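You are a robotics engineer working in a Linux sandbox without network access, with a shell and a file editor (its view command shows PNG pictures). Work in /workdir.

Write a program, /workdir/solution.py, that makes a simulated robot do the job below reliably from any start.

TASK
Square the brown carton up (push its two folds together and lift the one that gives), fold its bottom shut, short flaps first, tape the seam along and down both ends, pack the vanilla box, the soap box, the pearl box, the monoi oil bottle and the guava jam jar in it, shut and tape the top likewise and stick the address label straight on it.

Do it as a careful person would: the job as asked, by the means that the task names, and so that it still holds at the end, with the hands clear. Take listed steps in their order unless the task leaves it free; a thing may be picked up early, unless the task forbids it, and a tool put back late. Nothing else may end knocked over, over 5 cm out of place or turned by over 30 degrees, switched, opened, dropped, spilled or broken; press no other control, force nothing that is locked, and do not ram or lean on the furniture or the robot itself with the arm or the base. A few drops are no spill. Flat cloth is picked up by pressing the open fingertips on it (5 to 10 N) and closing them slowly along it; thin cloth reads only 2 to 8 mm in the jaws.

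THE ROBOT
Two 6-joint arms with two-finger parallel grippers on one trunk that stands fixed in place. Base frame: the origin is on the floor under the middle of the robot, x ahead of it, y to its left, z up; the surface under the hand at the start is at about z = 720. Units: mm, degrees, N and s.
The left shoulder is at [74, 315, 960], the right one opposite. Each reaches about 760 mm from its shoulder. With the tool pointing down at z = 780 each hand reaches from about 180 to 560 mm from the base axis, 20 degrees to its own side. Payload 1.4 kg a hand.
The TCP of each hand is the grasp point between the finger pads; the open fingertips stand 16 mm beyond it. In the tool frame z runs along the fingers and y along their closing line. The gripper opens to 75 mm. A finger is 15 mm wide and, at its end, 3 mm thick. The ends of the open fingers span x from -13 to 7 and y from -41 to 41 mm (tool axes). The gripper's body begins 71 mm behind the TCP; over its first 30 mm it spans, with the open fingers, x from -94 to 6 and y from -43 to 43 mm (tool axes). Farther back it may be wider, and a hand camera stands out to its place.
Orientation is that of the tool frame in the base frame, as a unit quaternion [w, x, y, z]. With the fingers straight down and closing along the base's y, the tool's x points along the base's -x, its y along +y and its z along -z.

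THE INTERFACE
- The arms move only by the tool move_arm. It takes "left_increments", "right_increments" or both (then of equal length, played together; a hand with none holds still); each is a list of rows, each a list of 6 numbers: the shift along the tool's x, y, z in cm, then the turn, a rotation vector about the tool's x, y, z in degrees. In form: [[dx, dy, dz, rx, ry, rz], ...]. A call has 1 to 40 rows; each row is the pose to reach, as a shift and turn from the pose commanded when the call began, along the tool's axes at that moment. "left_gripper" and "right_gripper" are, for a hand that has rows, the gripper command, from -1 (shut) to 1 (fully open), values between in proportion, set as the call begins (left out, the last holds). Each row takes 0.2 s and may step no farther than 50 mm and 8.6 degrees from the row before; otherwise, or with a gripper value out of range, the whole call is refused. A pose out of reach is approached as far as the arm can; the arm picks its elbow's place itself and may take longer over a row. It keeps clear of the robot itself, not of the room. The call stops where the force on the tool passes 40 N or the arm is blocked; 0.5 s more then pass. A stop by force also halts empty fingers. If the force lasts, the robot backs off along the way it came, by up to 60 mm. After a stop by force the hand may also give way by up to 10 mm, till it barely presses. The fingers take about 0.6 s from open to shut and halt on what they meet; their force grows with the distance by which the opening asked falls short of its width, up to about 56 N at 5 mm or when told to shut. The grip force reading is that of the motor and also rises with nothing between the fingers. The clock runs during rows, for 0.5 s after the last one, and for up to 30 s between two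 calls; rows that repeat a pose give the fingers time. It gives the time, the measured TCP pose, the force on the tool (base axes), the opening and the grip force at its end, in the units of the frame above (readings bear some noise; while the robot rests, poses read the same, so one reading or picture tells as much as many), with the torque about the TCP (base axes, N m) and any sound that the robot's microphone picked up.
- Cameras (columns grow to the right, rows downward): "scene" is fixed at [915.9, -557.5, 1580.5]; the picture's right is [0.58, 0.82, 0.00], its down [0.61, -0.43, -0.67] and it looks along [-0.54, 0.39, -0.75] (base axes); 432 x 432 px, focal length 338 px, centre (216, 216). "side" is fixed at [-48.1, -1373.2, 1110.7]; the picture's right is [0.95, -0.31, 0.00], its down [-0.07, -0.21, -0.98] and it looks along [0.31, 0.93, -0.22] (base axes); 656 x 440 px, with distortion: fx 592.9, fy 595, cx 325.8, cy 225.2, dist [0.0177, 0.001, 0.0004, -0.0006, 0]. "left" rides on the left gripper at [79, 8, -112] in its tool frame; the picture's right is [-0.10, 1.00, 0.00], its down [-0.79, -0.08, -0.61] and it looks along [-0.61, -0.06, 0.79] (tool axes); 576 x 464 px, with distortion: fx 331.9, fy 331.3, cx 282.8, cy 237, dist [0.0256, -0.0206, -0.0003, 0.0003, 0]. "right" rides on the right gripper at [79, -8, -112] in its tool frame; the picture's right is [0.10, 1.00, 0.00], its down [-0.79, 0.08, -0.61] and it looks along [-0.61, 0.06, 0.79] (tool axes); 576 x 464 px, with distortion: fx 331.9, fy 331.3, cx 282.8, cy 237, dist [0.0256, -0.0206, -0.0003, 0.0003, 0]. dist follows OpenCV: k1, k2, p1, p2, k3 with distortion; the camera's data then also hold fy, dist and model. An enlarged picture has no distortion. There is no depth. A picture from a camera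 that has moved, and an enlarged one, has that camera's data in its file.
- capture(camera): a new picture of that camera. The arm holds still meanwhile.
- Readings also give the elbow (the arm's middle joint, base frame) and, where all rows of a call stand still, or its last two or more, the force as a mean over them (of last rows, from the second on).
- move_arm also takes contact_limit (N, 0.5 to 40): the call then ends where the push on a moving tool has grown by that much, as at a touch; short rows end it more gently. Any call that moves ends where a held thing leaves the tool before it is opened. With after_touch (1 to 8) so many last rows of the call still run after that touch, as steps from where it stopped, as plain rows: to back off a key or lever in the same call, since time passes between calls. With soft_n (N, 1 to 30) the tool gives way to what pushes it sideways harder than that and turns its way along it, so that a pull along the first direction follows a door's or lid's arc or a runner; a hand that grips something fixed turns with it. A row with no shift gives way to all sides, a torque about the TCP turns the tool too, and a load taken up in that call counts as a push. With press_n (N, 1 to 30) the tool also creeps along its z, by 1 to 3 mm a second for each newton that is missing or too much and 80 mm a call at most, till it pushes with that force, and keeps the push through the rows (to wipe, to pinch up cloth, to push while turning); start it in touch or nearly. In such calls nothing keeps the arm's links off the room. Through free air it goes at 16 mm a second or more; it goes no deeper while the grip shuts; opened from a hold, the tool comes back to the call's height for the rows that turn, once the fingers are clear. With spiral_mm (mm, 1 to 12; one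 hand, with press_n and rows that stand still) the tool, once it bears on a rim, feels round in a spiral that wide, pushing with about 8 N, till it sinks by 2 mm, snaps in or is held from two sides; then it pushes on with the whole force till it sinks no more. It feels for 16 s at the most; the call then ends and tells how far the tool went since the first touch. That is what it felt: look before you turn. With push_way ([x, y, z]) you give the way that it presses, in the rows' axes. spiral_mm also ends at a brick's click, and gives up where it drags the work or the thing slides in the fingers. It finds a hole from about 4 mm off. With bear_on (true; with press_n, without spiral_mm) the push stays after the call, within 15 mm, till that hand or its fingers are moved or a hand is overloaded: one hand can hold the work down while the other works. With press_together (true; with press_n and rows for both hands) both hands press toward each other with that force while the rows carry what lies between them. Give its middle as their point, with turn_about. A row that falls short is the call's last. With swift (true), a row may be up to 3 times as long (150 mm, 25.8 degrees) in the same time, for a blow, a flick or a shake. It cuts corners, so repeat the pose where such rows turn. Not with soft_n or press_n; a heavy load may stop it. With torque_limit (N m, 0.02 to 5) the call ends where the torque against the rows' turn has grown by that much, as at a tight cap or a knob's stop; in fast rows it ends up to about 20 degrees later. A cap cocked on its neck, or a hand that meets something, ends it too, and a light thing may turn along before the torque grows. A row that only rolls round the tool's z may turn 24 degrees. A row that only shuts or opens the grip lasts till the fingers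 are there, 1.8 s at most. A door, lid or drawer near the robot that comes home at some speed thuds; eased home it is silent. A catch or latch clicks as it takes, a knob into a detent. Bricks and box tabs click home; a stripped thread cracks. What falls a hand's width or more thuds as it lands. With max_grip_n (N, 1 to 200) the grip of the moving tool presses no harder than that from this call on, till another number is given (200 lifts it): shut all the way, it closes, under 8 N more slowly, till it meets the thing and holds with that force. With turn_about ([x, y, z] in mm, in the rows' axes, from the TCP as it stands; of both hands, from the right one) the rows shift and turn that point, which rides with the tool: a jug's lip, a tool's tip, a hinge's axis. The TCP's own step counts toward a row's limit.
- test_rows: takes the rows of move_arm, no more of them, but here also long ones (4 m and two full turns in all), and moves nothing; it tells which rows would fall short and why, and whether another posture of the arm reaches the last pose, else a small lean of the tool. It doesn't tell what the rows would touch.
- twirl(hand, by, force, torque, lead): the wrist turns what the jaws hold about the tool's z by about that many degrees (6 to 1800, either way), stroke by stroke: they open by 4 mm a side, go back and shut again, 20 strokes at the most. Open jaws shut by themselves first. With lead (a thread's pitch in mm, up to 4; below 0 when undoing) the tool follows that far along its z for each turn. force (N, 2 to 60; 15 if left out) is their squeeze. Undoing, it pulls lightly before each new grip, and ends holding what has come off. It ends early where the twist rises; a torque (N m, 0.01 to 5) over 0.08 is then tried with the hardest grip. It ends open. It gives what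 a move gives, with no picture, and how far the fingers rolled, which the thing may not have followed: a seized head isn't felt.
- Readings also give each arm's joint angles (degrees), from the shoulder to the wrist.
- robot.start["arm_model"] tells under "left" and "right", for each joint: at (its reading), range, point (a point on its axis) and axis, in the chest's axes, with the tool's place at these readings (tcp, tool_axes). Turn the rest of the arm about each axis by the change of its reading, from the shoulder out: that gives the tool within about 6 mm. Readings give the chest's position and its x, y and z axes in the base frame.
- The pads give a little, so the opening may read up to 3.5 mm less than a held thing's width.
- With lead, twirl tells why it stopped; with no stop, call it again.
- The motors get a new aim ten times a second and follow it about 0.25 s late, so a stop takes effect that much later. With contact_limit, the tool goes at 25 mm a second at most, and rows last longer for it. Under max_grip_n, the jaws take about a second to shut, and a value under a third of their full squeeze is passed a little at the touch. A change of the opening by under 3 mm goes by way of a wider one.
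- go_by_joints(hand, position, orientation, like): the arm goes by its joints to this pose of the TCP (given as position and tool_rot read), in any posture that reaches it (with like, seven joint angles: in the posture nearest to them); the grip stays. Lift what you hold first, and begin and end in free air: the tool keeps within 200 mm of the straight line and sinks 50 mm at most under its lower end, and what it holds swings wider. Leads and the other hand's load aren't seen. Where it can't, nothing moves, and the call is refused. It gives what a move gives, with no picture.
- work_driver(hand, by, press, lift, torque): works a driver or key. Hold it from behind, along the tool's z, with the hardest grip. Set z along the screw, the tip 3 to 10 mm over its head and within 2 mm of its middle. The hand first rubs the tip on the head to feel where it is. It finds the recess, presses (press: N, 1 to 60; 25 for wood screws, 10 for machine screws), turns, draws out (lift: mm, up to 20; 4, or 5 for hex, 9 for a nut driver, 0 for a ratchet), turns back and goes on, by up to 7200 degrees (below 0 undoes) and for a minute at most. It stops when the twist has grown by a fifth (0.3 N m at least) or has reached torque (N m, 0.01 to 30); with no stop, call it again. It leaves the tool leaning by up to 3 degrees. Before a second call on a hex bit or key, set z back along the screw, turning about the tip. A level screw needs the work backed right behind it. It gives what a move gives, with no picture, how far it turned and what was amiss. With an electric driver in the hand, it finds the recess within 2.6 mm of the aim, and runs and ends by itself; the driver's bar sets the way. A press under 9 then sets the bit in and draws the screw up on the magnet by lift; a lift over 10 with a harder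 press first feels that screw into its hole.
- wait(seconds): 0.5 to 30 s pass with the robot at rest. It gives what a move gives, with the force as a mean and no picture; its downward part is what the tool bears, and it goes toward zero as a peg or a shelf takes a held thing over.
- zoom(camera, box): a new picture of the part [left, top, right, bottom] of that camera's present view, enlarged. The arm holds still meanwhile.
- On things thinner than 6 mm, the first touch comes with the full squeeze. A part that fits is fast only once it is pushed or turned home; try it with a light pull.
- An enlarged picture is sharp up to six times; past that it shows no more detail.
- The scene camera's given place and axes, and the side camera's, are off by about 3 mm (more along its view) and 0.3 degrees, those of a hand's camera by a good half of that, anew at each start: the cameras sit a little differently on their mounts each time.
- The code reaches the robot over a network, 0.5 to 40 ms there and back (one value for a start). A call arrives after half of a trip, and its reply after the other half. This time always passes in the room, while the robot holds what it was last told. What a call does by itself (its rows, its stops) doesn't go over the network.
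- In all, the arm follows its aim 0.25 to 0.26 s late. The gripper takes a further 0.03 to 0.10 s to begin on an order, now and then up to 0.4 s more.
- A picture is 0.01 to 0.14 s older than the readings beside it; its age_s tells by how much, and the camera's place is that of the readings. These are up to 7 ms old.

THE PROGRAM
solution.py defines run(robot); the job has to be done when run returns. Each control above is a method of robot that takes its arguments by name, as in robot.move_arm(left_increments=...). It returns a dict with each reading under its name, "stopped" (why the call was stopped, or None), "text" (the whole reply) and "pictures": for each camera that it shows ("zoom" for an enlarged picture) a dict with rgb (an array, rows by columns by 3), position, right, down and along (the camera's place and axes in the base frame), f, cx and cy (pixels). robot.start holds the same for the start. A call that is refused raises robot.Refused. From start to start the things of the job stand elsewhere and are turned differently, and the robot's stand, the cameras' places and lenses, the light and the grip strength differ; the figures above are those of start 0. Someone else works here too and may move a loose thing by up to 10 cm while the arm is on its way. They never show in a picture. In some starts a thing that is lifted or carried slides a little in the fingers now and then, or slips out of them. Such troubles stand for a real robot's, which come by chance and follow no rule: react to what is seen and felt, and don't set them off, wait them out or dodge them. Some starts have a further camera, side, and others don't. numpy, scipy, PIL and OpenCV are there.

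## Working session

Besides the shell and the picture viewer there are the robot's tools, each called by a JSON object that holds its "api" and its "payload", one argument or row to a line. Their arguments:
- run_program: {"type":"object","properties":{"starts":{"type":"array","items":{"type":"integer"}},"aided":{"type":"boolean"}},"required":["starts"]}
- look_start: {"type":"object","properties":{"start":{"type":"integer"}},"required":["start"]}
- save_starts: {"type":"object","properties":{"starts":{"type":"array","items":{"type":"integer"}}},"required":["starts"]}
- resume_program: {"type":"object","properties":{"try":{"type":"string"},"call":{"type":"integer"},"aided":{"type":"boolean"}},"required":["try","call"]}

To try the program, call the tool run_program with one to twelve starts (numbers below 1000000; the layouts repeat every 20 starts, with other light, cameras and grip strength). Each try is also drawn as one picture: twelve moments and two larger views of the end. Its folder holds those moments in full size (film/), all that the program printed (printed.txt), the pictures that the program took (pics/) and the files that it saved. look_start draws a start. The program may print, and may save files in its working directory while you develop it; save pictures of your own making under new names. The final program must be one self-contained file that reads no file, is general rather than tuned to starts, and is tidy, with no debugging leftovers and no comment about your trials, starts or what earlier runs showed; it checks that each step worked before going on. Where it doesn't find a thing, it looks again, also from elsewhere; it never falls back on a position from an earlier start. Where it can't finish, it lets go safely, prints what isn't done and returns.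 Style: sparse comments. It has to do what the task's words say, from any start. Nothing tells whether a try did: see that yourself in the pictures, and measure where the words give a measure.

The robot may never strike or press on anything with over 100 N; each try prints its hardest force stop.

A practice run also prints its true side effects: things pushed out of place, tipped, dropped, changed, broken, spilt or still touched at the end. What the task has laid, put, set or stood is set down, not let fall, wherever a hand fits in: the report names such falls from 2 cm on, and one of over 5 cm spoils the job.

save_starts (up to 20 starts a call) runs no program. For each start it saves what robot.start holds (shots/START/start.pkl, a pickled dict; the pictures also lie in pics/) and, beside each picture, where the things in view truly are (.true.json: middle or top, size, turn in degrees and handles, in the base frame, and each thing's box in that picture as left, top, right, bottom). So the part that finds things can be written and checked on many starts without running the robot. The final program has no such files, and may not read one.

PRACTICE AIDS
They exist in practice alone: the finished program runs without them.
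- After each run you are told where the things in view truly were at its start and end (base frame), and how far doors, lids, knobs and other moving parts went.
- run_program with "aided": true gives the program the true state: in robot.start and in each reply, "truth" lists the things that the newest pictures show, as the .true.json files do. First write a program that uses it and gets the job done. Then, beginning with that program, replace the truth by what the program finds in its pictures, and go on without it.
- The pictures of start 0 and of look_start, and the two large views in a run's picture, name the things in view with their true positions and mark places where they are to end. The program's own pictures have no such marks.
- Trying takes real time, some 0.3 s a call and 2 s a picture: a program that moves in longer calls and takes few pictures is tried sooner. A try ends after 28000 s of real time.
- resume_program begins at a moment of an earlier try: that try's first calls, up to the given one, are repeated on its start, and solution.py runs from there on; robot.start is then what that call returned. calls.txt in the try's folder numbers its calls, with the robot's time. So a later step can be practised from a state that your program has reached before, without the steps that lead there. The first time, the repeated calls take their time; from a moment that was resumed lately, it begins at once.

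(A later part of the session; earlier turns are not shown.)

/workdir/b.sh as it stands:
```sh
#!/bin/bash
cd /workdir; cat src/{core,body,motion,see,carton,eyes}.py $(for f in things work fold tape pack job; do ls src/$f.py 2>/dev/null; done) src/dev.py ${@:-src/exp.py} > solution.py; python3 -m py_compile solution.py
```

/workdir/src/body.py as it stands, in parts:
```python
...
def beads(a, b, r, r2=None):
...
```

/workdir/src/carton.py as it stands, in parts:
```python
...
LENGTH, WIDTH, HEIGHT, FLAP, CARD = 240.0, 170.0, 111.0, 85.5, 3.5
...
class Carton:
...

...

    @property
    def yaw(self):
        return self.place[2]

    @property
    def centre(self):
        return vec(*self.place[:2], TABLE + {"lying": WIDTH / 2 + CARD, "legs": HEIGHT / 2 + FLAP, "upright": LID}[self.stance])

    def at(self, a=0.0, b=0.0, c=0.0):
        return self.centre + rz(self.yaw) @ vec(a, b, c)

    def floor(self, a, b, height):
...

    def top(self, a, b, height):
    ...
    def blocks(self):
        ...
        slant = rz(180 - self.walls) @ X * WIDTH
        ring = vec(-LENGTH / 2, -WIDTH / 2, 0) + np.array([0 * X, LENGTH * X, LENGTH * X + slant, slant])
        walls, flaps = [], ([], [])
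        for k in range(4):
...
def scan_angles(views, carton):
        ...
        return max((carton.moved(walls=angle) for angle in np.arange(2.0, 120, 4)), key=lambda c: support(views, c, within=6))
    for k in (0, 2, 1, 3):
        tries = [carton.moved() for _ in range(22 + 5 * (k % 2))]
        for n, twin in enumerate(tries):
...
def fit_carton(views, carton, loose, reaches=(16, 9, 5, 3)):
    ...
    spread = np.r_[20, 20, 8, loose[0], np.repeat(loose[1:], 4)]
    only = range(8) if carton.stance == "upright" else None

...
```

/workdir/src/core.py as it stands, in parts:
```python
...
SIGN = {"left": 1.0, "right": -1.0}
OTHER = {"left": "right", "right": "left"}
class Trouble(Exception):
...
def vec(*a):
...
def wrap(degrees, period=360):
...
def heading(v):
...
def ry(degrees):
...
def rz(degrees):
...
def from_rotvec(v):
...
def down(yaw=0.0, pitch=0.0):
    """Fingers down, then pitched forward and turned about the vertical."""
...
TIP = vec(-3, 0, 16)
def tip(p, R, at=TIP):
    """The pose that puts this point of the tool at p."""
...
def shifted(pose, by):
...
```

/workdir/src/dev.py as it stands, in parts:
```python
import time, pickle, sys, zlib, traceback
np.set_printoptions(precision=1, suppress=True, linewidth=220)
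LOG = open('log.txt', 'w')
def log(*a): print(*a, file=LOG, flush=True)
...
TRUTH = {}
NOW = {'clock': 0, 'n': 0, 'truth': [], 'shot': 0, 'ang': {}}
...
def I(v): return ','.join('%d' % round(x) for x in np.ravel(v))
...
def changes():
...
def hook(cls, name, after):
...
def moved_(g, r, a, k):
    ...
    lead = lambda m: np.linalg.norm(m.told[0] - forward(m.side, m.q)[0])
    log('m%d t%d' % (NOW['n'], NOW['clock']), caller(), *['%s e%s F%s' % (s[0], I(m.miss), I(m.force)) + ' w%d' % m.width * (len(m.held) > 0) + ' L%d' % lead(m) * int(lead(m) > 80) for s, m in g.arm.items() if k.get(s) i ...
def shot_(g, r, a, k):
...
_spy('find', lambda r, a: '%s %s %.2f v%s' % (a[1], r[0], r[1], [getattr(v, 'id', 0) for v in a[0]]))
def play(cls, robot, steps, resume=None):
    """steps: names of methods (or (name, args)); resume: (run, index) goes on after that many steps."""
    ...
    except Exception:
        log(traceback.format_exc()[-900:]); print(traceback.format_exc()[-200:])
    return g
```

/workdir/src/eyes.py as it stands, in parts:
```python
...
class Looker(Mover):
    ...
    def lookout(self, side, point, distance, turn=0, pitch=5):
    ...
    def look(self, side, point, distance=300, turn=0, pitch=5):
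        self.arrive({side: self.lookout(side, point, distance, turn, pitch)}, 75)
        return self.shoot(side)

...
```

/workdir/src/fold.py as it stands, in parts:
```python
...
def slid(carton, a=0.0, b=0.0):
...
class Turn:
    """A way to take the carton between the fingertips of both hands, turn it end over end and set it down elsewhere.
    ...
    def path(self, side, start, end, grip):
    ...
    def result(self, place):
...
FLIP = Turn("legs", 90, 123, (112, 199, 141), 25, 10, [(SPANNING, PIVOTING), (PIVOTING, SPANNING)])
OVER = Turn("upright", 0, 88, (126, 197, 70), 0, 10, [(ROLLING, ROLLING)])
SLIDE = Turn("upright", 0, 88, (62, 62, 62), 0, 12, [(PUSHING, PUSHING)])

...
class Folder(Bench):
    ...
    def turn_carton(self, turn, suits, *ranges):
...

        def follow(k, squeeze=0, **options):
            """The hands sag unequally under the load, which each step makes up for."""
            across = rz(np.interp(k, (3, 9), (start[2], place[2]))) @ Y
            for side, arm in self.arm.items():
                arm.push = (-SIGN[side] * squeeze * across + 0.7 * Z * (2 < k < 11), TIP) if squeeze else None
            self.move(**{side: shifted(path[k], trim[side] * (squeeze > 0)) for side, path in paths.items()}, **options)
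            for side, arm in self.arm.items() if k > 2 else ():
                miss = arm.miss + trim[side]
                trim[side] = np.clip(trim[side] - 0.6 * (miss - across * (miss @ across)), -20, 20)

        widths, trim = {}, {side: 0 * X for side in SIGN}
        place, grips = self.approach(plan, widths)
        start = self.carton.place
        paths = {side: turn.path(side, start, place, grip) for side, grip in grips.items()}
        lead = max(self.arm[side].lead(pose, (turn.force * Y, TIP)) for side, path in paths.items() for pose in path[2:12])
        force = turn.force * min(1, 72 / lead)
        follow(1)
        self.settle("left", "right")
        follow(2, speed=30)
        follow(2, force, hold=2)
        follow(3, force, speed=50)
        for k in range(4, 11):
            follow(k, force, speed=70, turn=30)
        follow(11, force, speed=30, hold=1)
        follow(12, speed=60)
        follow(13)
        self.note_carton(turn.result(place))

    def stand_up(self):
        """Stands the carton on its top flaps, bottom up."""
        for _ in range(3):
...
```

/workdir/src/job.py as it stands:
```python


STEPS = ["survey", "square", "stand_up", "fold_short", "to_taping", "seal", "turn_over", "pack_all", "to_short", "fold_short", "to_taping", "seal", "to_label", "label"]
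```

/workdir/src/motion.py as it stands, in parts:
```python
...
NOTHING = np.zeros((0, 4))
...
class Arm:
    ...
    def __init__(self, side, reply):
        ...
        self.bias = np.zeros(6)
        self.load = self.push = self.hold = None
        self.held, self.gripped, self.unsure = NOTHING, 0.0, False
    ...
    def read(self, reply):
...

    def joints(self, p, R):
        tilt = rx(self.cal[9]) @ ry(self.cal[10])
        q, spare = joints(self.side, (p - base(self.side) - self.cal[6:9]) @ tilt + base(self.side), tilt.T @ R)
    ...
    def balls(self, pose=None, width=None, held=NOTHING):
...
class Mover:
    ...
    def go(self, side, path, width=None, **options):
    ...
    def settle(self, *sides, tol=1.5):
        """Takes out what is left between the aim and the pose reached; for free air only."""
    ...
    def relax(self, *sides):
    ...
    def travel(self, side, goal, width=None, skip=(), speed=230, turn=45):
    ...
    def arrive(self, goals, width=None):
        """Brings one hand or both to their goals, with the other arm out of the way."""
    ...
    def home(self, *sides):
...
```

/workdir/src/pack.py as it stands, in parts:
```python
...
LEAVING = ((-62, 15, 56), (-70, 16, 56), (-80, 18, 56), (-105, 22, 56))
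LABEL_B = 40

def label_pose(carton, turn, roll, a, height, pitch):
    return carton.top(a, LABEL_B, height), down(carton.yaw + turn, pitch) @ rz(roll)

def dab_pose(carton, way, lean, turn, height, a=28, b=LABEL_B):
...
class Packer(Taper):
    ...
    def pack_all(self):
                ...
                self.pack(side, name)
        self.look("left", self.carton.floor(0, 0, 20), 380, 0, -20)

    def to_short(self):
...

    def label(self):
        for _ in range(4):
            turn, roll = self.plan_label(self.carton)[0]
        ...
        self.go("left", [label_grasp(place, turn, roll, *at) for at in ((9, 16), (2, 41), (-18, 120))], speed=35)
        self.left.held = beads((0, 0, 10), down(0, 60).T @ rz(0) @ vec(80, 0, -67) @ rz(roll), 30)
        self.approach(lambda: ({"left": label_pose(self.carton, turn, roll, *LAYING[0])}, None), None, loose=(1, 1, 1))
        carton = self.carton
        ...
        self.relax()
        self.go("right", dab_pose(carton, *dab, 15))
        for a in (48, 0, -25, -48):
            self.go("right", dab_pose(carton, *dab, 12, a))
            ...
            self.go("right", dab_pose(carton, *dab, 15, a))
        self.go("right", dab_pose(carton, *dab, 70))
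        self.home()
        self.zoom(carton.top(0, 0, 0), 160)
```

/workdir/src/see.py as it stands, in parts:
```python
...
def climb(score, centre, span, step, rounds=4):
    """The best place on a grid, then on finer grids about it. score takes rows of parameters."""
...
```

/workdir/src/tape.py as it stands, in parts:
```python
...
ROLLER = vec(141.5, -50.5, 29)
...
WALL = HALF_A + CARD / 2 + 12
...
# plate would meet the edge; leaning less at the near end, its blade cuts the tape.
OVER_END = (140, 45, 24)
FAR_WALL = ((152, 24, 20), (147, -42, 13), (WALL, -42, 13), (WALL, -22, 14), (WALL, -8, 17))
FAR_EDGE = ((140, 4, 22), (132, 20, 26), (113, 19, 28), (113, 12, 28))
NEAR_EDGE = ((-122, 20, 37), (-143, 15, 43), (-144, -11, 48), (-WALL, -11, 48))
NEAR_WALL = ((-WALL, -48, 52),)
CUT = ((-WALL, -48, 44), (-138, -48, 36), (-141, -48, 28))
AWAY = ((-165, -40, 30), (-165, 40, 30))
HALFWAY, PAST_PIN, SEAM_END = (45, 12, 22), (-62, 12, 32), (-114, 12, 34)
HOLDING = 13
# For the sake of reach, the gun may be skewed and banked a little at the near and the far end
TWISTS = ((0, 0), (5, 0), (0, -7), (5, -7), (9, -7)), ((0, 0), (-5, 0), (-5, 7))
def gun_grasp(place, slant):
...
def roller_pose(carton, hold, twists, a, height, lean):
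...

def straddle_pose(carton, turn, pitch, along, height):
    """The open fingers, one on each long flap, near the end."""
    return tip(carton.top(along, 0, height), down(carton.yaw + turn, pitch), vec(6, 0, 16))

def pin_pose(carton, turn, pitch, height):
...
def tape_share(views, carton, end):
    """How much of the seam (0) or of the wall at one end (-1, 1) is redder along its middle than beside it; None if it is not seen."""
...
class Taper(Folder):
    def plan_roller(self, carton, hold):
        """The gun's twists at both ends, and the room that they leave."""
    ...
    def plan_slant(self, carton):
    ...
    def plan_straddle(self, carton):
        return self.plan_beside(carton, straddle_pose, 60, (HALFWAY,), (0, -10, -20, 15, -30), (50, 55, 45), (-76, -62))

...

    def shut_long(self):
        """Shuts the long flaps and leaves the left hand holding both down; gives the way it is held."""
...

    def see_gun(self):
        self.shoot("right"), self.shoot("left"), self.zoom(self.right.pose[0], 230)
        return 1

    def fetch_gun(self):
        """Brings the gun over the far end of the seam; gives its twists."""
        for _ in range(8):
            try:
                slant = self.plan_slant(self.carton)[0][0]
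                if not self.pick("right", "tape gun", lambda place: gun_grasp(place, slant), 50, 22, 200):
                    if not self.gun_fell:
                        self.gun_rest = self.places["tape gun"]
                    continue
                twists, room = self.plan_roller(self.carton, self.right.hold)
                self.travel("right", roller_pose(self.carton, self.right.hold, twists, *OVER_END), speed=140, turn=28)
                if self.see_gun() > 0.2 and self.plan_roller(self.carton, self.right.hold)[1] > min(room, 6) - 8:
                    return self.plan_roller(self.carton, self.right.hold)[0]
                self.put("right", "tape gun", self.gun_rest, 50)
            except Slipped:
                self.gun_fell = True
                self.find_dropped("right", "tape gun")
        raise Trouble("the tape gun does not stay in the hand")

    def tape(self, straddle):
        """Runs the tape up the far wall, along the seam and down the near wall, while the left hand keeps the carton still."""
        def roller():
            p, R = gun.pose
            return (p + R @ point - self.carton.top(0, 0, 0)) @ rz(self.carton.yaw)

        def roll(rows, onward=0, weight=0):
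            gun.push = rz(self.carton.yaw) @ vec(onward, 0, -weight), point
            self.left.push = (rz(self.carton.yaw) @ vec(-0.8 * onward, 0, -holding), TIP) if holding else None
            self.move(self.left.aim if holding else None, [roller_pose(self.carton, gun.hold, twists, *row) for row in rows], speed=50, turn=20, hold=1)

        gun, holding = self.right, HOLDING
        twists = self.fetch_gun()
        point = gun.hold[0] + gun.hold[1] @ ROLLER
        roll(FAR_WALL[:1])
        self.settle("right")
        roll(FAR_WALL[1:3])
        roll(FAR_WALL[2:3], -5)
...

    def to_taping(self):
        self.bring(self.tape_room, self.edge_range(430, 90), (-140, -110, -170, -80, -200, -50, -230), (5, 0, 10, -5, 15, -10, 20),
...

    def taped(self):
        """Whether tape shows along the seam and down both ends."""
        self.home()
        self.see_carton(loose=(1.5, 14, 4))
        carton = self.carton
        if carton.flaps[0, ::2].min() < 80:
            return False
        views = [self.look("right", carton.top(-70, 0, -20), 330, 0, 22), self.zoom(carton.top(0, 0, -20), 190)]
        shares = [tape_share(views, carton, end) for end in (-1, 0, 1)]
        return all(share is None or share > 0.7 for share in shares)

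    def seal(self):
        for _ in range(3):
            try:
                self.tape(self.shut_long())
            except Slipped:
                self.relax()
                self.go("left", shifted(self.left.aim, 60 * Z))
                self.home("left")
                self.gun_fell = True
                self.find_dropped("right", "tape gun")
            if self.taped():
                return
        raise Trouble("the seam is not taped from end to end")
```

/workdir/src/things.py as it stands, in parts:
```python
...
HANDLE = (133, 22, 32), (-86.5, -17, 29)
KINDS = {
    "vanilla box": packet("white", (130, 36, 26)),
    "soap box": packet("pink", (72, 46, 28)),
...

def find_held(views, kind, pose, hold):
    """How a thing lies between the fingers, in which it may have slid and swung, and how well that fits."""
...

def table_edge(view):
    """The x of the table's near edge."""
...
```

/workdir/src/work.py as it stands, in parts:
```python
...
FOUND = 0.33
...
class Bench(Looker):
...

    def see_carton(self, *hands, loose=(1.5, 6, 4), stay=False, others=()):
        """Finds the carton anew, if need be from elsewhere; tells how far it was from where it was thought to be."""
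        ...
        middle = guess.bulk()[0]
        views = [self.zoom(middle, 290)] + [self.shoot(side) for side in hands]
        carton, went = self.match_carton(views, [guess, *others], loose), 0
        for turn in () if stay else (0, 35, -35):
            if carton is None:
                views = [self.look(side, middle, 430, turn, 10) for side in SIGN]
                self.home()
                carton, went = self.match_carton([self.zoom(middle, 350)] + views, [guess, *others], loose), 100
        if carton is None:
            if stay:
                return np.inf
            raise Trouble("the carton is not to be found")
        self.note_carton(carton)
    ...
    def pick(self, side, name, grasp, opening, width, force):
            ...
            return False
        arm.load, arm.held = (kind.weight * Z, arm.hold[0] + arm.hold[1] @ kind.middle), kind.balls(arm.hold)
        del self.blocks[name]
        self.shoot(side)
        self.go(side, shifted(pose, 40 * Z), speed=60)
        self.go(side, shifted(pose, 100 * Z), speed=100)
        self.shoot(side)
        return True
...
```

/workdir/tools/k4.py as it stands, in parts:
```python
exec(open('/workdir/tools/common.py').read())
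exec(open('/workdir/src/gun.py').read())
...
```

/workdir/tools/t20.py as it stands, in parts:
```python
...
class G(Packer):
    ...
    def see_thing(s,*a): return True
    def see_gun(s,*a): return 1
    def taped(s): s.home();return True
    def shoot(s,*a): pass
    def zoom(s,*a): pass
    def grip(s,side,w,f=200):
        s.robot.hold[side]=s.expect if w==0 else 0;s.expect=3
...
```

```bash
cd /workdir && cat tools/ed.py
cat > /tmp/e.py <<'E'
exec(open('tools/ed.py').read())
sub('carton',"""        ring = vec(-LENGTH / 2, -WIDTH / 2, 0) + np.array([0 * X, LENGTH * X, LENGTH * X + slant, slant])
""","""        corner = vec(-LENGTH / 2, -WIDTH / 2, 0) if self.stance == "lying" else -(LENGTH * X + slant) / 2
        ring = corner + np.array([0 * X, LENGTH * X, LENGTH * X + slant, slant])
""")
sub('carton',"""    for k in (0, 2, 1, 3):
        tries""","""    for k in (0, 2) if carton.shutting else (0, 2, 1, 3):
        tries""")
sub('carton',"""    def at(self, a=0.0""","""    @property
    def shutting(self):
        \"\"\"Whether both long flaps are far enough down to hide the short ones.\"\"\"
        return self.flaps[0, ::2].min() > 42

    def at(self, a=0.0""")
sub('carton',"""    only = range(8) if""","""    spread[5:8:2] = 1 if carton.shutting else spread[5]
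    only = range(8) if""")
sub('eyes',"""        self.arrive({side: self.lookout(side, point, distance, turn, pitch)}, 75)
""","""        self.arrive({side: self.lookout(side, point, distance, turn, pitch)}, None if self.arm[side].load else 75)
""")
sub('work',"""        views = [self.zoom(middle, 290)] + [self.shoot(side) for side in hands]
        carton, went = self.match_carton(views, [guess, *others], loose), 0
        for turn in () if stay else (0, 35, -35):
            if carton is None:
                views = [self.look(side, middle, 430, turn, 10) for side in SIGN]
                self.home()
                carton, went = self.match_carton([self.zoom(middle, 350)] + views, [guess, *others], loose), 100
        if carton is None:
            if stay:
                return np.inf
            raise""","""        views = [self.zoom(middle, 290)] + [self.shoot(side) for side in hands if not self.arm[side].laden]
        carton, went = self.match_carton(views, [guess, *others], loose), 0
        for turn in (0, 35, -35):
            if carton is None:
                views = [self.look(side, middle, 430, turn, 10) for side, arm in self.arm.items() if not len(arm.held)]
                self.home()
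                carton, went = self.match_carton([self.zoom(middle, 350)] + views, [guess, *others], loose), 100
        if carton is None:
            raise""")
sub('work',"loose=(1.5, 6, 4), stay=False, others=()","loose=(1.5, 6, 4), others=()")
sub('eyes',"None if self.arm[side].load else 75)","75)")
sub('motion',"""    def joints(self, p, R):
        tilt""","""    @property
    def laden(self):
        \"\"\"Whether its load bends the arm so much that its camera is off.\"\"\"
        return self.load is not None and self.load[0][2] > 2

    def joints(self, p, R):
        tilt""")
sub('work',"""        self.shoot(side)
        self.go(side, shifted(pose, 40 * Z), speed=60)
        self.go(side, shifted(pose, 100 * Z), speed=100)
        self.shoot(side)
""","""        self.go(side, shifted(pose, 40 * Z), speed=60)
        self.go(side, shifted(pose, 100 * Z), speed=100)
""")
# turning
sub('fold','OVER = Turn("upright", 0, 88, (126, 197, 70), 0, 10,','OVER = Turn("upright", 0, 88, (126, 197, 70), 0, 6.5,')
sub('fold','SLIDE = Turn("upright", 0, 88, (62, 62, 62), 0, 12,','SLIDE = Turn("upright", 0, 88, (62, 62, 62), 0, 7.5,')
cut('fold','        def follow(k, squeeze=0','    def stand_up(self):','''        def follow(k, squeeze=0, **options):
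            """The hands sag under the load, which each step makes up for; the squeeze magnifies a difference between them."""
            across = rz(np.interp(k, (3, 9), (start[2], place[2]))) @ Y
            for side, arm in self.arm.items():
                arm.push = (-SIGN[side] * squeeze * across + 0.7 * Z * (2 < k < 11), TIP) if squeeze else None
            moved = self.move(**{side: shifted(path[k], trim[side] * (squeeze > 0)) for side, path in paths.items()}, **options)
            misses = {side: arm.miss + trim[side] for side, arm in self.arm.items()}
            for side in SIGN if k > 2 else ():
                miss = 0.43 * misses[side] + 0.17 * misses[OTHER[side]]
                trim[side] = np.clip(trim[side] - miss + across * (miss @ across), -20, 20)
            return moved

        widths, trim = {}, {side: 0 * X for side in SIGN}
        place, grips = self.approach(plan, widths)
        start = self.carton.place
        paths = {side: turn.path(side, start, place, grip) for side, grip in grips.items()}
        lead = max(self.arm[side].lead(pose, (turn.force * Y, TIP)) for side, path in paths.items() for pose in path[2:12])
        force = turn.force * min(1, 72 / lead)
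        follow(1)
        self.settle("left", "right")
        if (follow(2, speed=30) and follow(2, force, hold=2) and follow(3, force, speed=50)
                and all(follow(k, force, speed=70, turn=30) for k in range(4, 11)) and follow(11, force, speed=30, hold=1)):
            follow(12, speed=60)
            follow(13)
        else:
            self.relax()
            self.move(**{side: shifted(arm.pose, vec(0, 70 * SIGN[side], 30)) for side, arm in self.arm.items()}, speed=60)
        self.note_carton(turn.result(place))

''')
# the gun
cut('things','def find_held(','def table_edge','''def find_gun(view, pose, hold):
    """How the gun lies between the fingers, in which it may have slid and swung, and how well its tape fits there."""
    def holds(rows):
        return ry(rows[:, 2]) @ hold[0] + rows[:, :1] * X + rows[:, 1:2] * Z, ry(rows[:, 2]) @ hold[1]

    def score(reach):
        def value(rows):
            p, R = holds(rows)
            p, R = pose[0] + p @ pose[1].T, pose[1] @ R
            return (likeness([view], [("tape", TAPE)], lambda points: np.einsum("nij,mj->nmi", R, points) + p[:, None], reach)
                    - ((rows / (70, 70, 70)) ** 2).sum(1))
        return value

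    row = climb(score(4), (0, 0, 0), (16, 16, 12), (4, 4, 1.5), 1)[0]
    row, quality = climb(score(2), row, (4, 4, 2), (2, 2, 1), 3)
    return tuple(part[0] for part in holds(row[None])), quality


''')
sub('things','''KINDS = {
''','''TAPE = np.vstack([drum(54, 5, 53, 37.5, 8.5), drum(12, 5, 53, 141.5, -50.5)])
KINDS = {
''')
sub('tape','''OVER_END = (140, 45, 24)
FAR_WALL = ((152, 24, 20), (147, -42, 13), (WALL, -42, 13), (WALL, -22, 14), (WALL, -8, 17))
FAR_EDGE = ((140, 4, 22), (132, 20, 26), (113, 19, 28), (113, 12, 28))
''','''OVER_END = (145, 72, 24)
FAR_WALL = ((152, 24, 20), (147, -42, 13), (WALL, -42, 13), (WALL, -26, 14), (WALL, -11, 17))
FAR_EDGE = ((142, 4, 22), (134, 20, 26), (116, 20, 28))
''')
sub('tape','''HALFWAY, PAST_PIN, SEAM_END = (45, 12, 22), (-62, 12, 32), (-114, 12, 34)
HOLDING = 13
''','''SEAM_START, HALFWAY, PAST_PIN, SEAM_END = (109, 12, 28), (45, 12, 22), (-62, 12, 32), (-112, 12, 34)
HOLDING = 13
''')
sub('tape','''def straddle_pose(carton, turn, pitch, along, height):
    """The open fingers, one on each long flap, near the end."""
''','''def straddle_pose(carton, turn, pitch, height, along=-72):
    """The open fingers, one on each long flap."""
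''')
sub('tape','''(0, -10, -20, 15, -30), (50, 55, 45), (-76, -62))''','''(0, -10, -20, 15, -30), (50, 55, 45))''')
cut('tape','    def shut_long(self):','    def to_taping(self):','''    def see_gun(self):
        """Looks how the gun lies in the hand; gives how well that fits."""
        gun = self.right
        gun.held = NOTHING
        view = self.shoot("left")
        gun.hold, quality = find_gun(view, gun.pose, gun.hold)
        gun.held = KINDS["tape gun"].balls(gun.hold)
        return quality

    def fetch_gun(self):
        """Brings the gun to the far end of the seam, before the camera of the left hand; gives its twists."""
        def plan():
            twists, room = self.plan_roller(self.carton, self.right.hold)
            return {"left": straddle_pose(self.carton, -15, 52, 95, -40), "right": roller_pose(self.carton, self.right.hold, twists, *OVER_END)}, room

        for _ in range(8):
            try:
                slant = self.plan_slant(self.carton)[0][0]
                if not self.pick("right", "tape gun", lambda place: gun_grasp(place, slant), 50, 22, 200):
                    if not self.gun_fell:
                        self.gun_rest = self.places["tape gun"]
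                    continue
                room = self.approach(plan, {"left": 75, "right": None}, loose=(1.5, 14, 4))
                if self.see_gun() > 0.2 and self.plan_roller(self.carton, self.right.hold)[1] > min(room, 6) - 8:
                    return self.plan_roller(self.carton, self.right.hold)[0]
                self.put("right", "tape gun", self.gun_rest, 50)
            except Slipped:
                self.gun_fell = True
                self.find_dropped("right", "tape gun")
        raise Trouble("the tape gun does not stay in the hand")

    def shut_long(self, straddle):
        """Presses both long flaps down with the left hand and tells whether they are shut."""
        sprung = self.carton.flaps[0, ::2].min() < 70
        self.go("left", straddle_pose(self.carton, *straddle, 55, -40), speed=80)
        self.settle("left")
        for height, width, weight in ((38, 75, 0), (25, 75, 5), (12, 64, 9), (0, 50, HOLDING)):
            self.left.push = -weight * Z * (sprung or height == 0), TIP
            self.go("left", straddle_pose(self.carton, *straddle, height, -40), width, speed=35, hold=1)
        self.carton.flaps[0] = 90
        return abs(self.left.miss[2] + 2) < 9

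    def tape(self):
        """Runs the tape up the far wall, along the seam and down the near wall, while the left hand keeps the carton still."""
        def roller():
            p, R = gun.pose
            return (p + R @ point - self.carton.top(0, 0, 0)) @ rz(self.carton.yaw)

        def roll(rows, onward=0, weight=0, against=0, left=None):
            gun.push = rz(self.carton.yaw) @ vec(onward, 0, -weight), point
            if self.left.push:
                self.left.push = rz(self.carton.yaw) @ vec(against, 0, -HOLDING), TIP
            self.move((left or self.left.aim) if self.left.push else None,
                      [roller_pose(self.carton, gun.hold, twists, *row) for row in rows], speed=50, turn=20, hold=1)

        gun, twists = self.right, self.fetch_gun()
        point, straddle = gun.hold[0] + gun.hold[1] @ ROLLER, self.plan_straddle(self.carton)[0]
        roll(FAR_WALL[:1])
        self.settle("right")
        if not (self.carton.shutting and self.shut_long(straddle)):
            return
        roll(FAR_WALL[1:3])
        roll(FAR_WALL[2:3], -5, against=3)
        sag = np.clip(FAR_WALL[2][1] - roller()[2], -5, 12)
        roll([(a, height + sag, lean) for a, height, lean in FAR_WALL[3:]], -5, against=3)
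        self.carton = slid(self.carton, np.clip(roller()[0] + 1.5 - WALL, -15, 15))
        for inward in (0, 12, 24):
            roll(FAR_EDGE, -0.5)
            a = FAR_EDGE[-1][0] + np.clip(SEAM_START[0] - roller()[0], -20, 5) - inward
            roll([(a, 18, SEAM_START[2]), (a, *SEAM_START[1:])], -0.5)
            roll([(a, *SEAM_START[1:])], -1, 8)
            if roller()[2] > 1:
                break
        roll([HALFWAY], -1.5, 9, -2, straddle_pose(self.carton, *straddle, 0))
        self.relax("left")
        self.go("left", [straddle_pose(self.carton, *straddle, 20), shifted(straddle_pose(self.carton, *straddle, 50), rz(self.carton.yaw) @ vec(-30, 130, 0))])
        self.home("left")
        roll([PAST_PIN], -1, 8)
        pin = self.plan_pin(self.carton)[0]
        self.travel("left", pin_pose(self.carton, *pin, 45), 0)
        self.go("left", pin_pose(self.carton, *pin, 0), speed=50)
        self.left.push, a = (-HOLDING * Z, TIP), SEAM_END[0] + 14
        for part in (1, 0.8, 0):
            roll([(a, *SEAM_END[1:])], 0, 7)
            a += part * np.clip(SEAM_END[0] - roller()[0], -20, 5)
        roll(NEAR_EDGE)
        roll(NEAR_EDGE[-1:], 5, 0.5, -4)
        roll(NEAR_WALL, 5, 1, -4)
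        roll(CUT, 5.5, 1, -4)
        roll(AWAY)

''')
cut('tape','    def taped(self):',None,'''    def taped(self):
        """Whether tape shows along the seam and down both ends."""
        self.home()
        shut, sprung = (self.carton.moved(flaps=np.array([[angle, 90, angle, 90], self.carton.flaps[1]])) for angle in (90, 53))
        self.note_carton(shut)
        self.see_carton(loose=(1.5, 1, 4), others=[sprung])
        carton = self.carton
        if carton.flaps[0, 0] < 80:
            return False
        views = [self.look("right", carton.top(-70, 0, -20), 330, 0, 22), self.zoom(carton.top(0, 0, -20), 190)]
        shares = [tape_share(views, carton, end) for end in (-1, 0, 1)]
        return all(share is None or share > 0.7 for share in shares)

    def seal(self):
        for first in ("left", "right") * 3:
            if not self.carton.shutting:
                self.crease_long(first)
            if not self.carton.shutting:
                continue
            try:
                self.tape()
                self.relax()
                self.go("left", shifted(self.left.pose, 60 * Z))
                self.put("right", "tape gun", self.gun_rest, 50)
            except Slipped:
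                self.relax()
                self.go("left", shifted(self.left.pose, 60 * Z))
                self.home("left")
                self.gun_fell = True
                self.find_dropped("right", "tape gun")
            if self.taped():
                return
        raise Trouble("the seam is not taped from end to end")
''')
E
python3 /tmp/e.py && cat >> src/dev.py <<'E'
def gun_true(t, R0):
    from scipy.optimize import least_squares
    c, h = vec(*t['centre']), vec(*t['handles'][0])
    def f(r):
        R = from_rotvec(r) @ R0
        return np.r_[R @ vec(-94, -15, 0) - (h - c), np.degrees(np.arccos(R[2, 2])) - t['tilt'], wrap(heading(R[:, 0]) - t['yaw']) * np.hypot(*R[:2, 0])]
    R = from_rotvec(least_squares(f, np.zeros(3)).x) @ R0
    return c - R @ vec(0, 0, 29), R
def roller_true(g):
    """true roller in the true carton's frame, its bank, and the roller as reckoned in the reckoned carton's frame"""
    if not (g.right.laden and 'blue tape gun' in TRUTH and 'brown carton' in TRUTH): return ''
    c, pose, hold, t = g.carton, g.right.pose, g.right.hold, TRUTH['brown carton']
    p, R = pose[0] + pose[1] @ hold[0], pose[1] @ hold[1]
    if R[2, 0] > -0.5: return ''
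    pt, Rt = gun_true(TRUTH['blue tape gun'], R)
    yaw = c.yaw + wrap(t['yaw'] - c.yaw, 180); b = rz(yaw) @ Y; s = np.sign((vec(*t['centre']) - c.centre) @ b)
    ct = c.moved(np.r_[(vec(*t['centre']) - s * (rz(yaw) @ vec(-85 * np.cos(np.radians(c.walls)), 87, 0)))[:2], yaw])
    return 'T[%s b%d] R[%s]' % (I((pt + Rt @ ROLLER - ct.top(0, 0, 0)) @ rz(yaw)), round(np.degrees(np.arcsin(Rt[2, 2]))), I((p + R @ ROLLER - c.top(0, 0, 0)) @ rz(c.yaw)))
hook(Taper, 'see_gun', lambda g, r, a, k: log('  GUN v%d q%.2f' % (NOW['shot'], r), roller_true(g)))
E
python3 - <<'E'
import re
s=open('/workdir/src/dev.py').read()
s=s.replace("if k.get(s) is not None], changes())","if k.get(s) is not None], roller_true(g), changes() if not roller_true(g) else re.sub(r'blue=\\S* ?', '', changes()))")
open('/workdir/src/dev.py','w').write(s)
E
sed -i 's/def see_gun(s,\*a): return 1/def see_gun(s,*a): return 1/' tools/t20.py; OMP_NUM_THREADS=1 timeout 550 python3 tools/t20.py '[4,9]'
```

```text
def sub(f,a,b,n=1):
    f='/workdir/src/'+f+'.py';s=open(f).read(); assert a in s,(f,a); open(f,'w').write(s.replace(a,b,n))
def cut(f,a,b,new=''):
    """replace from a up to (not including) b"""
    f='/workdir/src/'+f+'.py';s=open(f).read(); i=s.index(a); j=s.index(b,i+1) if b else len(s); open(f,'w').write(s[:i]+new+s[j:])
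# 4 edge 324 505,-15,0 ?tape528,-416,10 0.38
   square 505,-126,0 cpu1 REACH raise_walls r 0
   to_taping 434,-110,5 cpu1 drag434,-110,5:46
   pack_all 484,60,-30 cpu9 pack(46,0):-81 BODY put r 0 restage vani369,-330,-6 drag459,10,-105:38 drag484,60,-30:65 pack(34,-6):3 pick(-88):3 slot(0,0):4 pack(4,0):-8 restage mono369,330,6
   to_short 419,0,-90 cpu0 drag419,0,-90:82
   to_taping 434,-80,10 cpu33 drag456,-40,-40:42 drag434,-80,10:45
   t761 calls 384 cpu 63
# 9 edge 214 396,164,23 ?tape434,-241,11 0.39
   to_taping 410,-80,5 cpu2 drag410,-80,5:41
   pack_all 394,100,-30 cpu7 drag389,70,-110:26 drag394,100,-30:66
   to_short 390,0,-90 cpu0 drag390,0,-90:105
   to_taping 430,-80,10 cpu12 drag380,-40,-40:90 step_toward(1,0,0):3 drag430,-80,10:77
   t750 calls 363 cpu 47
```

```bash
cd /workdir && cat > /tmp/e.py <<'E'
exec(open('tools/ed.py').read())
sub('tape',"if carton.flaps[0, 0] < 80:","if carton.flaps[0, ::2].mean() < 75:")
sub('pack',"""        self.look("left", self.carton.floor(0, 0, 20), 380, 0, -20)
""","")
sub('pack',"""    def label(self):
        for _ in range(4):""","""    def take_label(self):
        for _ in range(4):""")
sub('pack',"""        self.left.held = beads((0, 0, 10), down(0, 60).T @ rz(0) @ vec(80, 0, -67) @ rz(roll), 30)
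""","""        self.left.held = beads((0, 0, 10), vec(80, 0, -67) @ down(0, 60) @ rz(roll), 30)
        return turn, roll

    def lay_label(self, turn, roll):
        \"\"\"Lays the label on a long flap; the right hand holds it there while the left draws out of the glue, then presses it on.\"\"\"
""")
sub('pack',"""        self.home()
        self.zoom(carton.top(0, 0, 0), 160)
""","""        self.home()

    def label(self):
        for _ in range(3):
            self.lay_label(*self.take_label())
            middle = self.carton.top(0, LABEL_B, 0)
            views = [self.zoom(middle, 170), self.look("left", middle, 300, 0, -10)]
            self.home()
            place, quality = find(views, "label", (*middle[:2], self.carton.yaw), (60, 60, 180), middle[2] - 75)
            if quality > FOUND and abs(wrap(place[2] - self.carton.yaw, 90)) > 10:
                raise Trouble("the label is askew")
            if quality > FOUND:
                return
        raise Trouble("the label is not on the carton")

    def give_up(self):
        \"\"\"Takes the hands off the work, puts back what they hold and clears them away.\"\"\"
        self.relax()
        for side, arm in self.arm.items():
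            self.go(side, shifted(arm.pose, 50 * Z), None if arm.load else max(arm.width, 30), speed=60)
        for side, arm in self.arm.items():
            if arm.load:
                self.put(side, arm.thing, self.gun_rest if arm.thing == "tape gun" else self.places[arm.thing], 75)
        self.home()
""")
sub('work',"""        arm.load, arm.held = (kind.weight * Z, arm.hold[0] + arm.hold[1] @ kind.middle), kind.balls(arm.hold)
""","""        arm.thing, arm.load, arm.held = name, (kind.weight * Z, arm.hold[0] + arm.hold[1] @ kind.middle), kind.balls(arm.hold)
""")
sub('motion',"self.load = self.push = self.hold = None","self.thing = self.load = self.push = self.hold = None")
open('/workdir/src/job.py','w').write('''

STAGES = (
    ("squaring the carton", ("survey", "square")),
    ("folding its bottom shut", ("stand_up", "fold_short")),
    ("taping the bottom", ("to_taping", "seal")),
    ("packing", ("turn_over", "pack_all")),
    ("shutting the top", ("to_short", "fold_short")),
    ("taping the top", ("to_taping", "seal")),
    ("labelling", ("to_label", "label")),
)


def run(robot):
    packer = Packer(robot)
    for k, (_, steps) in enumerate(STAGES):
        try:
            for step in steps:
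                getattr(packer, step)()
        except (Trouble, robot.Refused) as trouble:
            print("Stopped: %s. Not done: %s." % (trouble, ", ".join(what for what, _ in STAGES[k:])))
            try:
                packer.give_up()
            except (Trouble, robot.Refused) as trouble:
                print("The hands are not clear: %s." % trouble)
            return
    print("The parcel is packed, taped and labelled.")
''')
s=open('/workdir/src/dev.py').read()
s=s.replace("def play(","STEPS = [s for _, ss in STAGES for s in ss]\ndef play(")
s=s.replace("        log(traceback.format_exc()[-900:]); print(traceback.format_exc()[-200:])\n","        log(traceback.format_exc()[-900:]); print(traceback.format_exc()[-200:])\n        try: g.give_up()\n        except Exception: log(traceback.format_exc()[-900:])\n")
open('/workdir/src/dev.py','w').write(s)
s=open('/workdir/tools/common.py').read()
s=s.replace("np.set_printoptions","STEPS=[s for _,ss in STAGES for s in ss]\nnp.set_printoptions",1)
open('/workdir/tools/common.py','w').write(s)
s=open('/workdir/tools/t20.py').read()
s=s.replace("    def shoot(s,*a): pass\n","    def shoot(s,*a): pass\n    def label(s): s.lay_label(*s.take_label())\n")
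open('/workdir/tools/t20.py','w').write(s)
E
python3 /tmp/e.py && cat > /tmp/a.py <<'E'
exec(open('tools/common.py').read())
V=views('063_start22',[136]);v=V[0];c=ascarton(v.guess);m=c.top(0,LABEL_B,0)
t=time.time();print(find(V,'label',(*m[:2],c.yaw),(60,60,180),m[2]-75),c.place,m,v.T['address label']['centre'],time.time()-t)
W=views('063_start22',[103])+views('063_start29',[100]);montage([x.rgb[:,:,::-1] for x in V+W],3,600)
E
OMP_NUM_THREADS=1 python3 /tmp/a.py; OMP_NUM_THREADS=1 timeout 550 python3 tools/t20.py '[2]'; ./b.sh
```

```text
(array([450.5, -17.9,   8.8]), np.float64(0.7058779349165412)) [439.7 -70.2   7.5] [434.5 -30.5 835. ] [449.0, -21.0, 835.0] 0.6321189403533936
# 2 edge 224 361,122,14 ?tape405,-266,1 0.30
   fold_short 384,0,100 cpu3 REACH travel r 0
   to_taping 434,-110,5 cpu1 drag434,-110,5:46
   pack_all 404,100,-30 cpu10 drag389,50,-110:18 drag404,100,-30:69
   to_short 399,0,-90 cpu0 drag399,0,-90:105
   to_taping 434,-80,10 cpu16 drag416,-40,-40:68 drag434,-80,10:77
   to_label 434,40,-15 cpu6 label(0,90):4
   t784 calls 380 cpu 60
```

View /workdir/view/a.png

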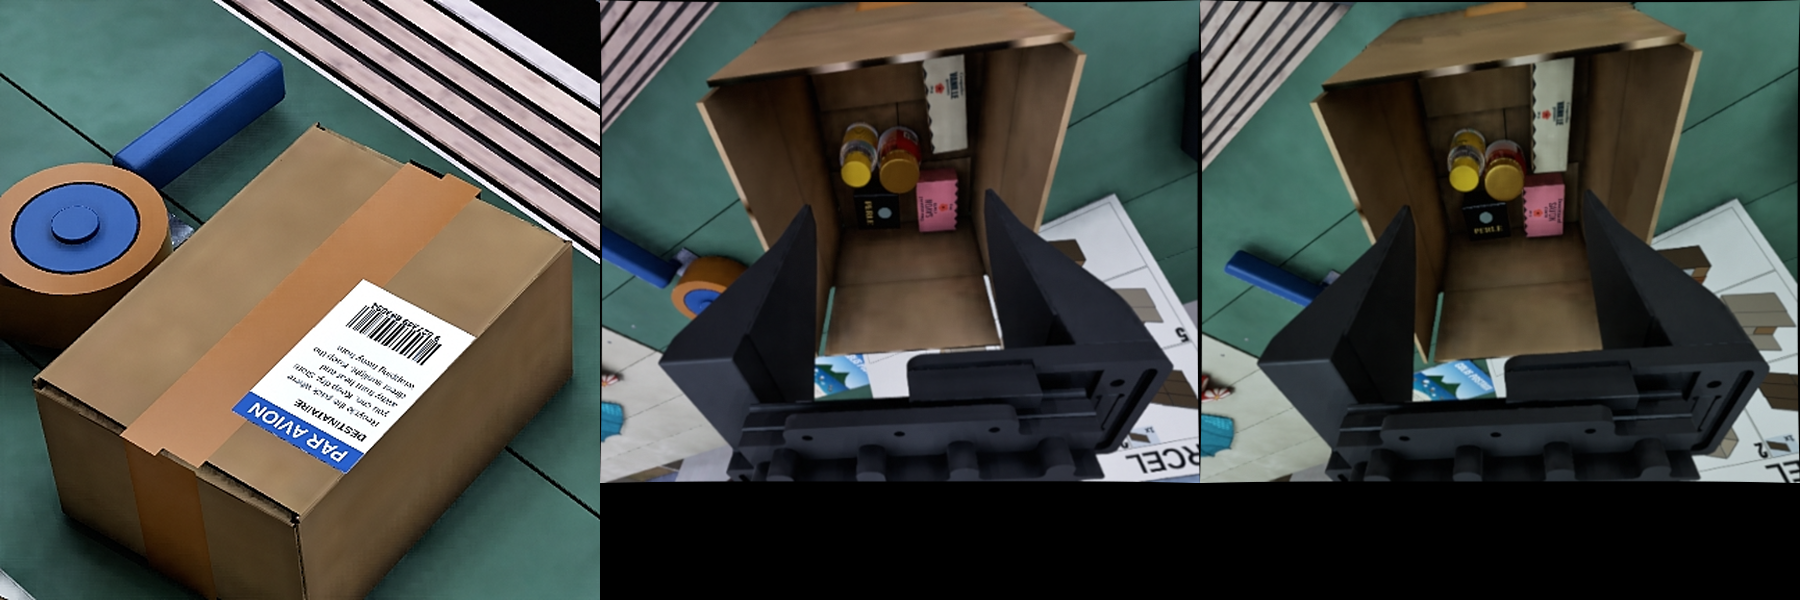

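```bash
cd /workdir && awk '/== 12/{p=1} p' runs/063_start22/log.txt | cut -c1-150 | head -24; grep -h 'addr\|find label' runs/063_start22/log.txt | head -3 | cut -c1-260; cat > /tmp/a.py <<'E'
exec(open('tools/common.py').read())
V=views('063_start22',[133,135]);print(V[0].T['address label']);im=V[0].rgb[:,:,::-1].copy();drawthing(im,V[0],'label',trueplace(V[0].T,'label'))
montage([im,V[1].rgb[:,:,::-1]],2,700)
E
OMP_NUM_THREADS=1 python3 /tmp/a.py
```

```text
== 12 to_label
  choose to_label/plan_label ['0', '90'] 11
== ck13 call 551 t988 cpu 0 01:47:45
== 13 label
  choose label/plan_label ['0', '90'] 11
m552 t991 arrive/travel l e-2,0,-2 F1,1,0 
  find label [539.5 422.2 -10.2] 0.47 v[133]
m554 t993 label l e1,1,1 F-1,0,2 
m555 t994 label/settle l e-2,-3,-3 F0,1,1 
m556 t995 label/settle l e1,0,-2 F0,0,-1 
m557 t996 label l e1,4,3 F-1,0,1 
m558 t997 label/settle l e-2,-1,-2 F2,0,1 
m559 t998 label/settle l e2,-2,-2 F1,-1,-2 
  grip left 0.5
m561 t1005 label l e1,-1,-1 F0,-1,-2 addr=501,431,881,-100,42
m562 t1007 home/travel r e0,2,1 F0,1,0 coco=790,470,748,180,0
m563 t1011 arrive/travel l e-1,0,-1 F0,0,1 w0 addr=457,-21,897,-82,54
  SAW v135 71/74 upright [439.7 -70.2   7.5] w89 85,85,86,102 90,90,90,90 off 2 addr=462,-20,901,-82,45
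m566 t1013 label l e-1,1,1 F0,-1,1 w0 addr=463,-21,875,-82,43
m567 t1014 label/settle l e0,0,1 F0,4,1 w0 addr=466,-22,877,-82,41
m568 t1017 label l e5,2,9 F0,3,2 w0 addr=452,-21,845,-81,0 guav=447,-74,756,160,0 pear=514,-94,745,6,0 soap=507,-24,741,-171,0 vani=372,-37,740,14,0
  choose label/plan_dab ['90', '36', '90'] 11
m569 t1021 label/travel r e0,1,0 F-2,-1,0 
m570 t1022 label r e-2,-1,2 F-2,-1,2 
m1 t1 home/travel l e1,0,-1 F-1,-2,-2 addr=533,423,795,-99,0 brow=361,122,722,-76,0 bbf=0 fbf=0 ftf=0 i=0 lbf=0 rbf=0 rw=2 guav=436,322,753,-180,0 mono=260,434,759,38,0 pear=273,362,737,83,0 soap=335,559,734,159,0 vani=587,-456,733,-177,0
  find label [535.4 426.5 -10.4] 0.56 v[21, 19, 20]
  find label [539.5 422.2 -10.2] 0.47 v[133]
{'name': 'address label', 'centre': [533.0, 423.0, 795.0], 'size': [76.0, 114.0, 0.0], 'yaw': -99.0, 'tilt': 0, 'foot_top_z': [794.0, 796.0], 'n': 553}
```

View /workdir/view/a.png

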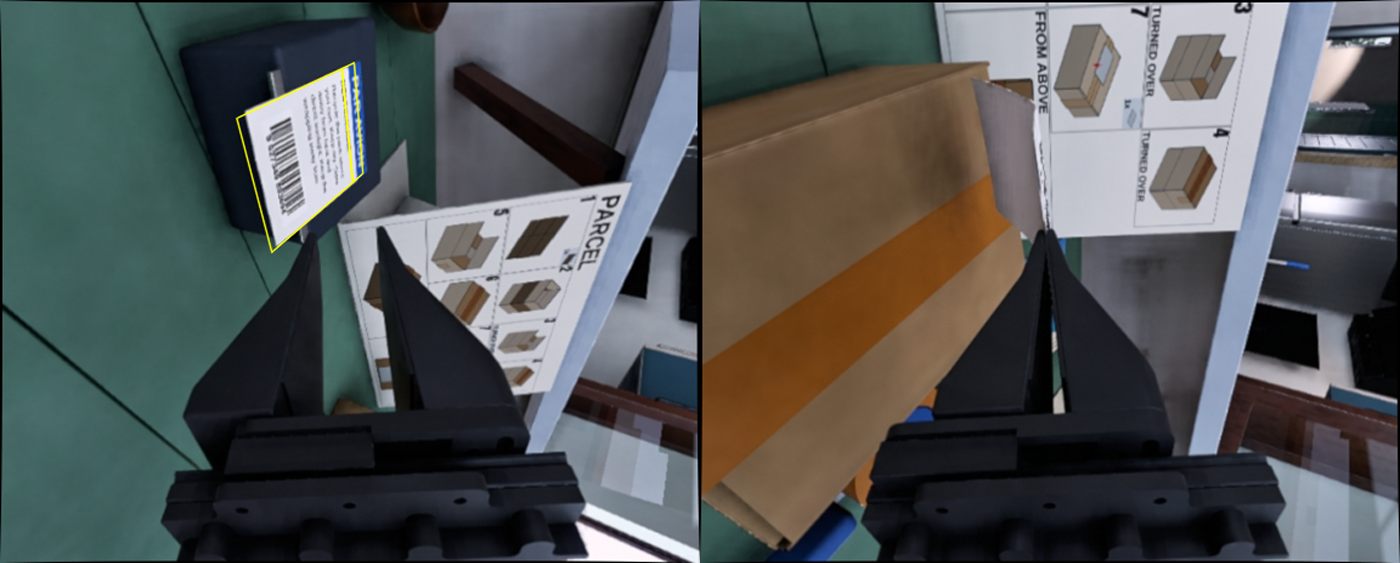

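```bash
cd /workdir && cat > /tmp/e.py <<'E'
exec(open('tools/ed.py').read())
sub('pack',"LABEL_B = 40","LABEL_B = 37")
sub('pack',"    return carton.top(a, LABEL_B, height), down(carton.yaw + turn, pitch) @ rz(roll)","    return tip(carton.top(a, LABEL_B, height), down(carton.yaw + turn, pitch) @ rz(roll), TIP * X)")
sub('pack',"; the right hand holds it there while the left draws out of the glue, then presses it on.","; the right hand holds it there while the left draws out of the glue.")
cut('pack','''        self.go("right", dab_pose(carton, *dab, 15))
''','    def give_up','''        self.go("right", dab_pose(carton, *dab, 70))
        self.home("right")

    def press_label(self, place):
        def pose(option, height, along):
            return dab_pose(self.carton, *option, height, a + along, b)

        a, b, _ = (place - self.carton.place) * [1, 1, 0] @ rz(self.carton.yaw)
        option = self.choose(lambda *option: self.room({"right": [pose(option, height, along) for height in (0, 45) for along in (-48, 48)]}, alone=True),
                             (90, 60, 30), (36,), (60, 30, 90))[0]
        self.travel("right", pose(option, 45, 48), 0)
        for along in np.linspace(48, -48, 6):
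            self.go("right", pose(option, 12, along), speed=80)
            self.right.push = -6 * Z, TIP
            self.go("right", pose(option, 0, along), speed=30, hold=2)
            self.relax()
            self.go("right", pose(option, 15, along))
        self.go("right", pose(option, 70, -48))
        self.home()

    def label(self):
        for _ in range(3):
            self.lay_label(*self.take_label())
            middle = self.carton.top(0, LABEL_B, 0)
            views = [self.zoom(middle, 170), self.look("left", middle, 300, 0, -10)]
            self.home()
            place, quality = find(views, "label", (*middle[:2], self.carton.yaw), (60, 60, 180), middle[2] - 75)
            if quality > FOUND:
                self.press_label(place)
                if abs(wrap(place[2] - self.carton.yaw, 90)) > 10:
                    raise Trouble("the label is askew")
                return
        raise Trouble("the label is not on the carton")

''')
s=open('/workdir/tools/t20.py').read()
s=s.replace("s.lay_label(*s.take_label())","s.lay_label(*s.take_label());s.press_label(np.r_[s.carton.top(15,40,0)[:2],0])")
open('/workdir/tools/t20.py','w').write(s)
E
python3 /tmp/e.py; OMP_NUM_THREADS=1 timeout 550 python3 tools/t20.py '[3]'; ./b.sh
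```

```text
# 3 edge 370 491,6,3 ?tape586,-360,19 0.60
   to_taping 460,-140,0 cpu11 drag495,-70,45:36 drag460,-140,0:36
   seal 461,-140,0 cpu5 beside(-70,46):1 GAP tape 32
   pack_all 490,60,-30 cpu8 pack(46,0):-53 restage vani415,-330,-5 drag485,10,-100:27 drag490,60,-30:65 pack(34,-6):-4 restage pear415,280,-3 pack(10,0):0 restage mono415,280,-3
   to_short 465,0,-90 cpu0 drag465,0,-90:77
   to_taping 480,-140,0 cpu21 drag502,-70,-45:72 drag480,-140,0:56
   seal 482,-140,0 cpu5 beside(-70,46):1 GAP tape 31 CGAP roll 21
   t822 calls 412 cpu 61
```

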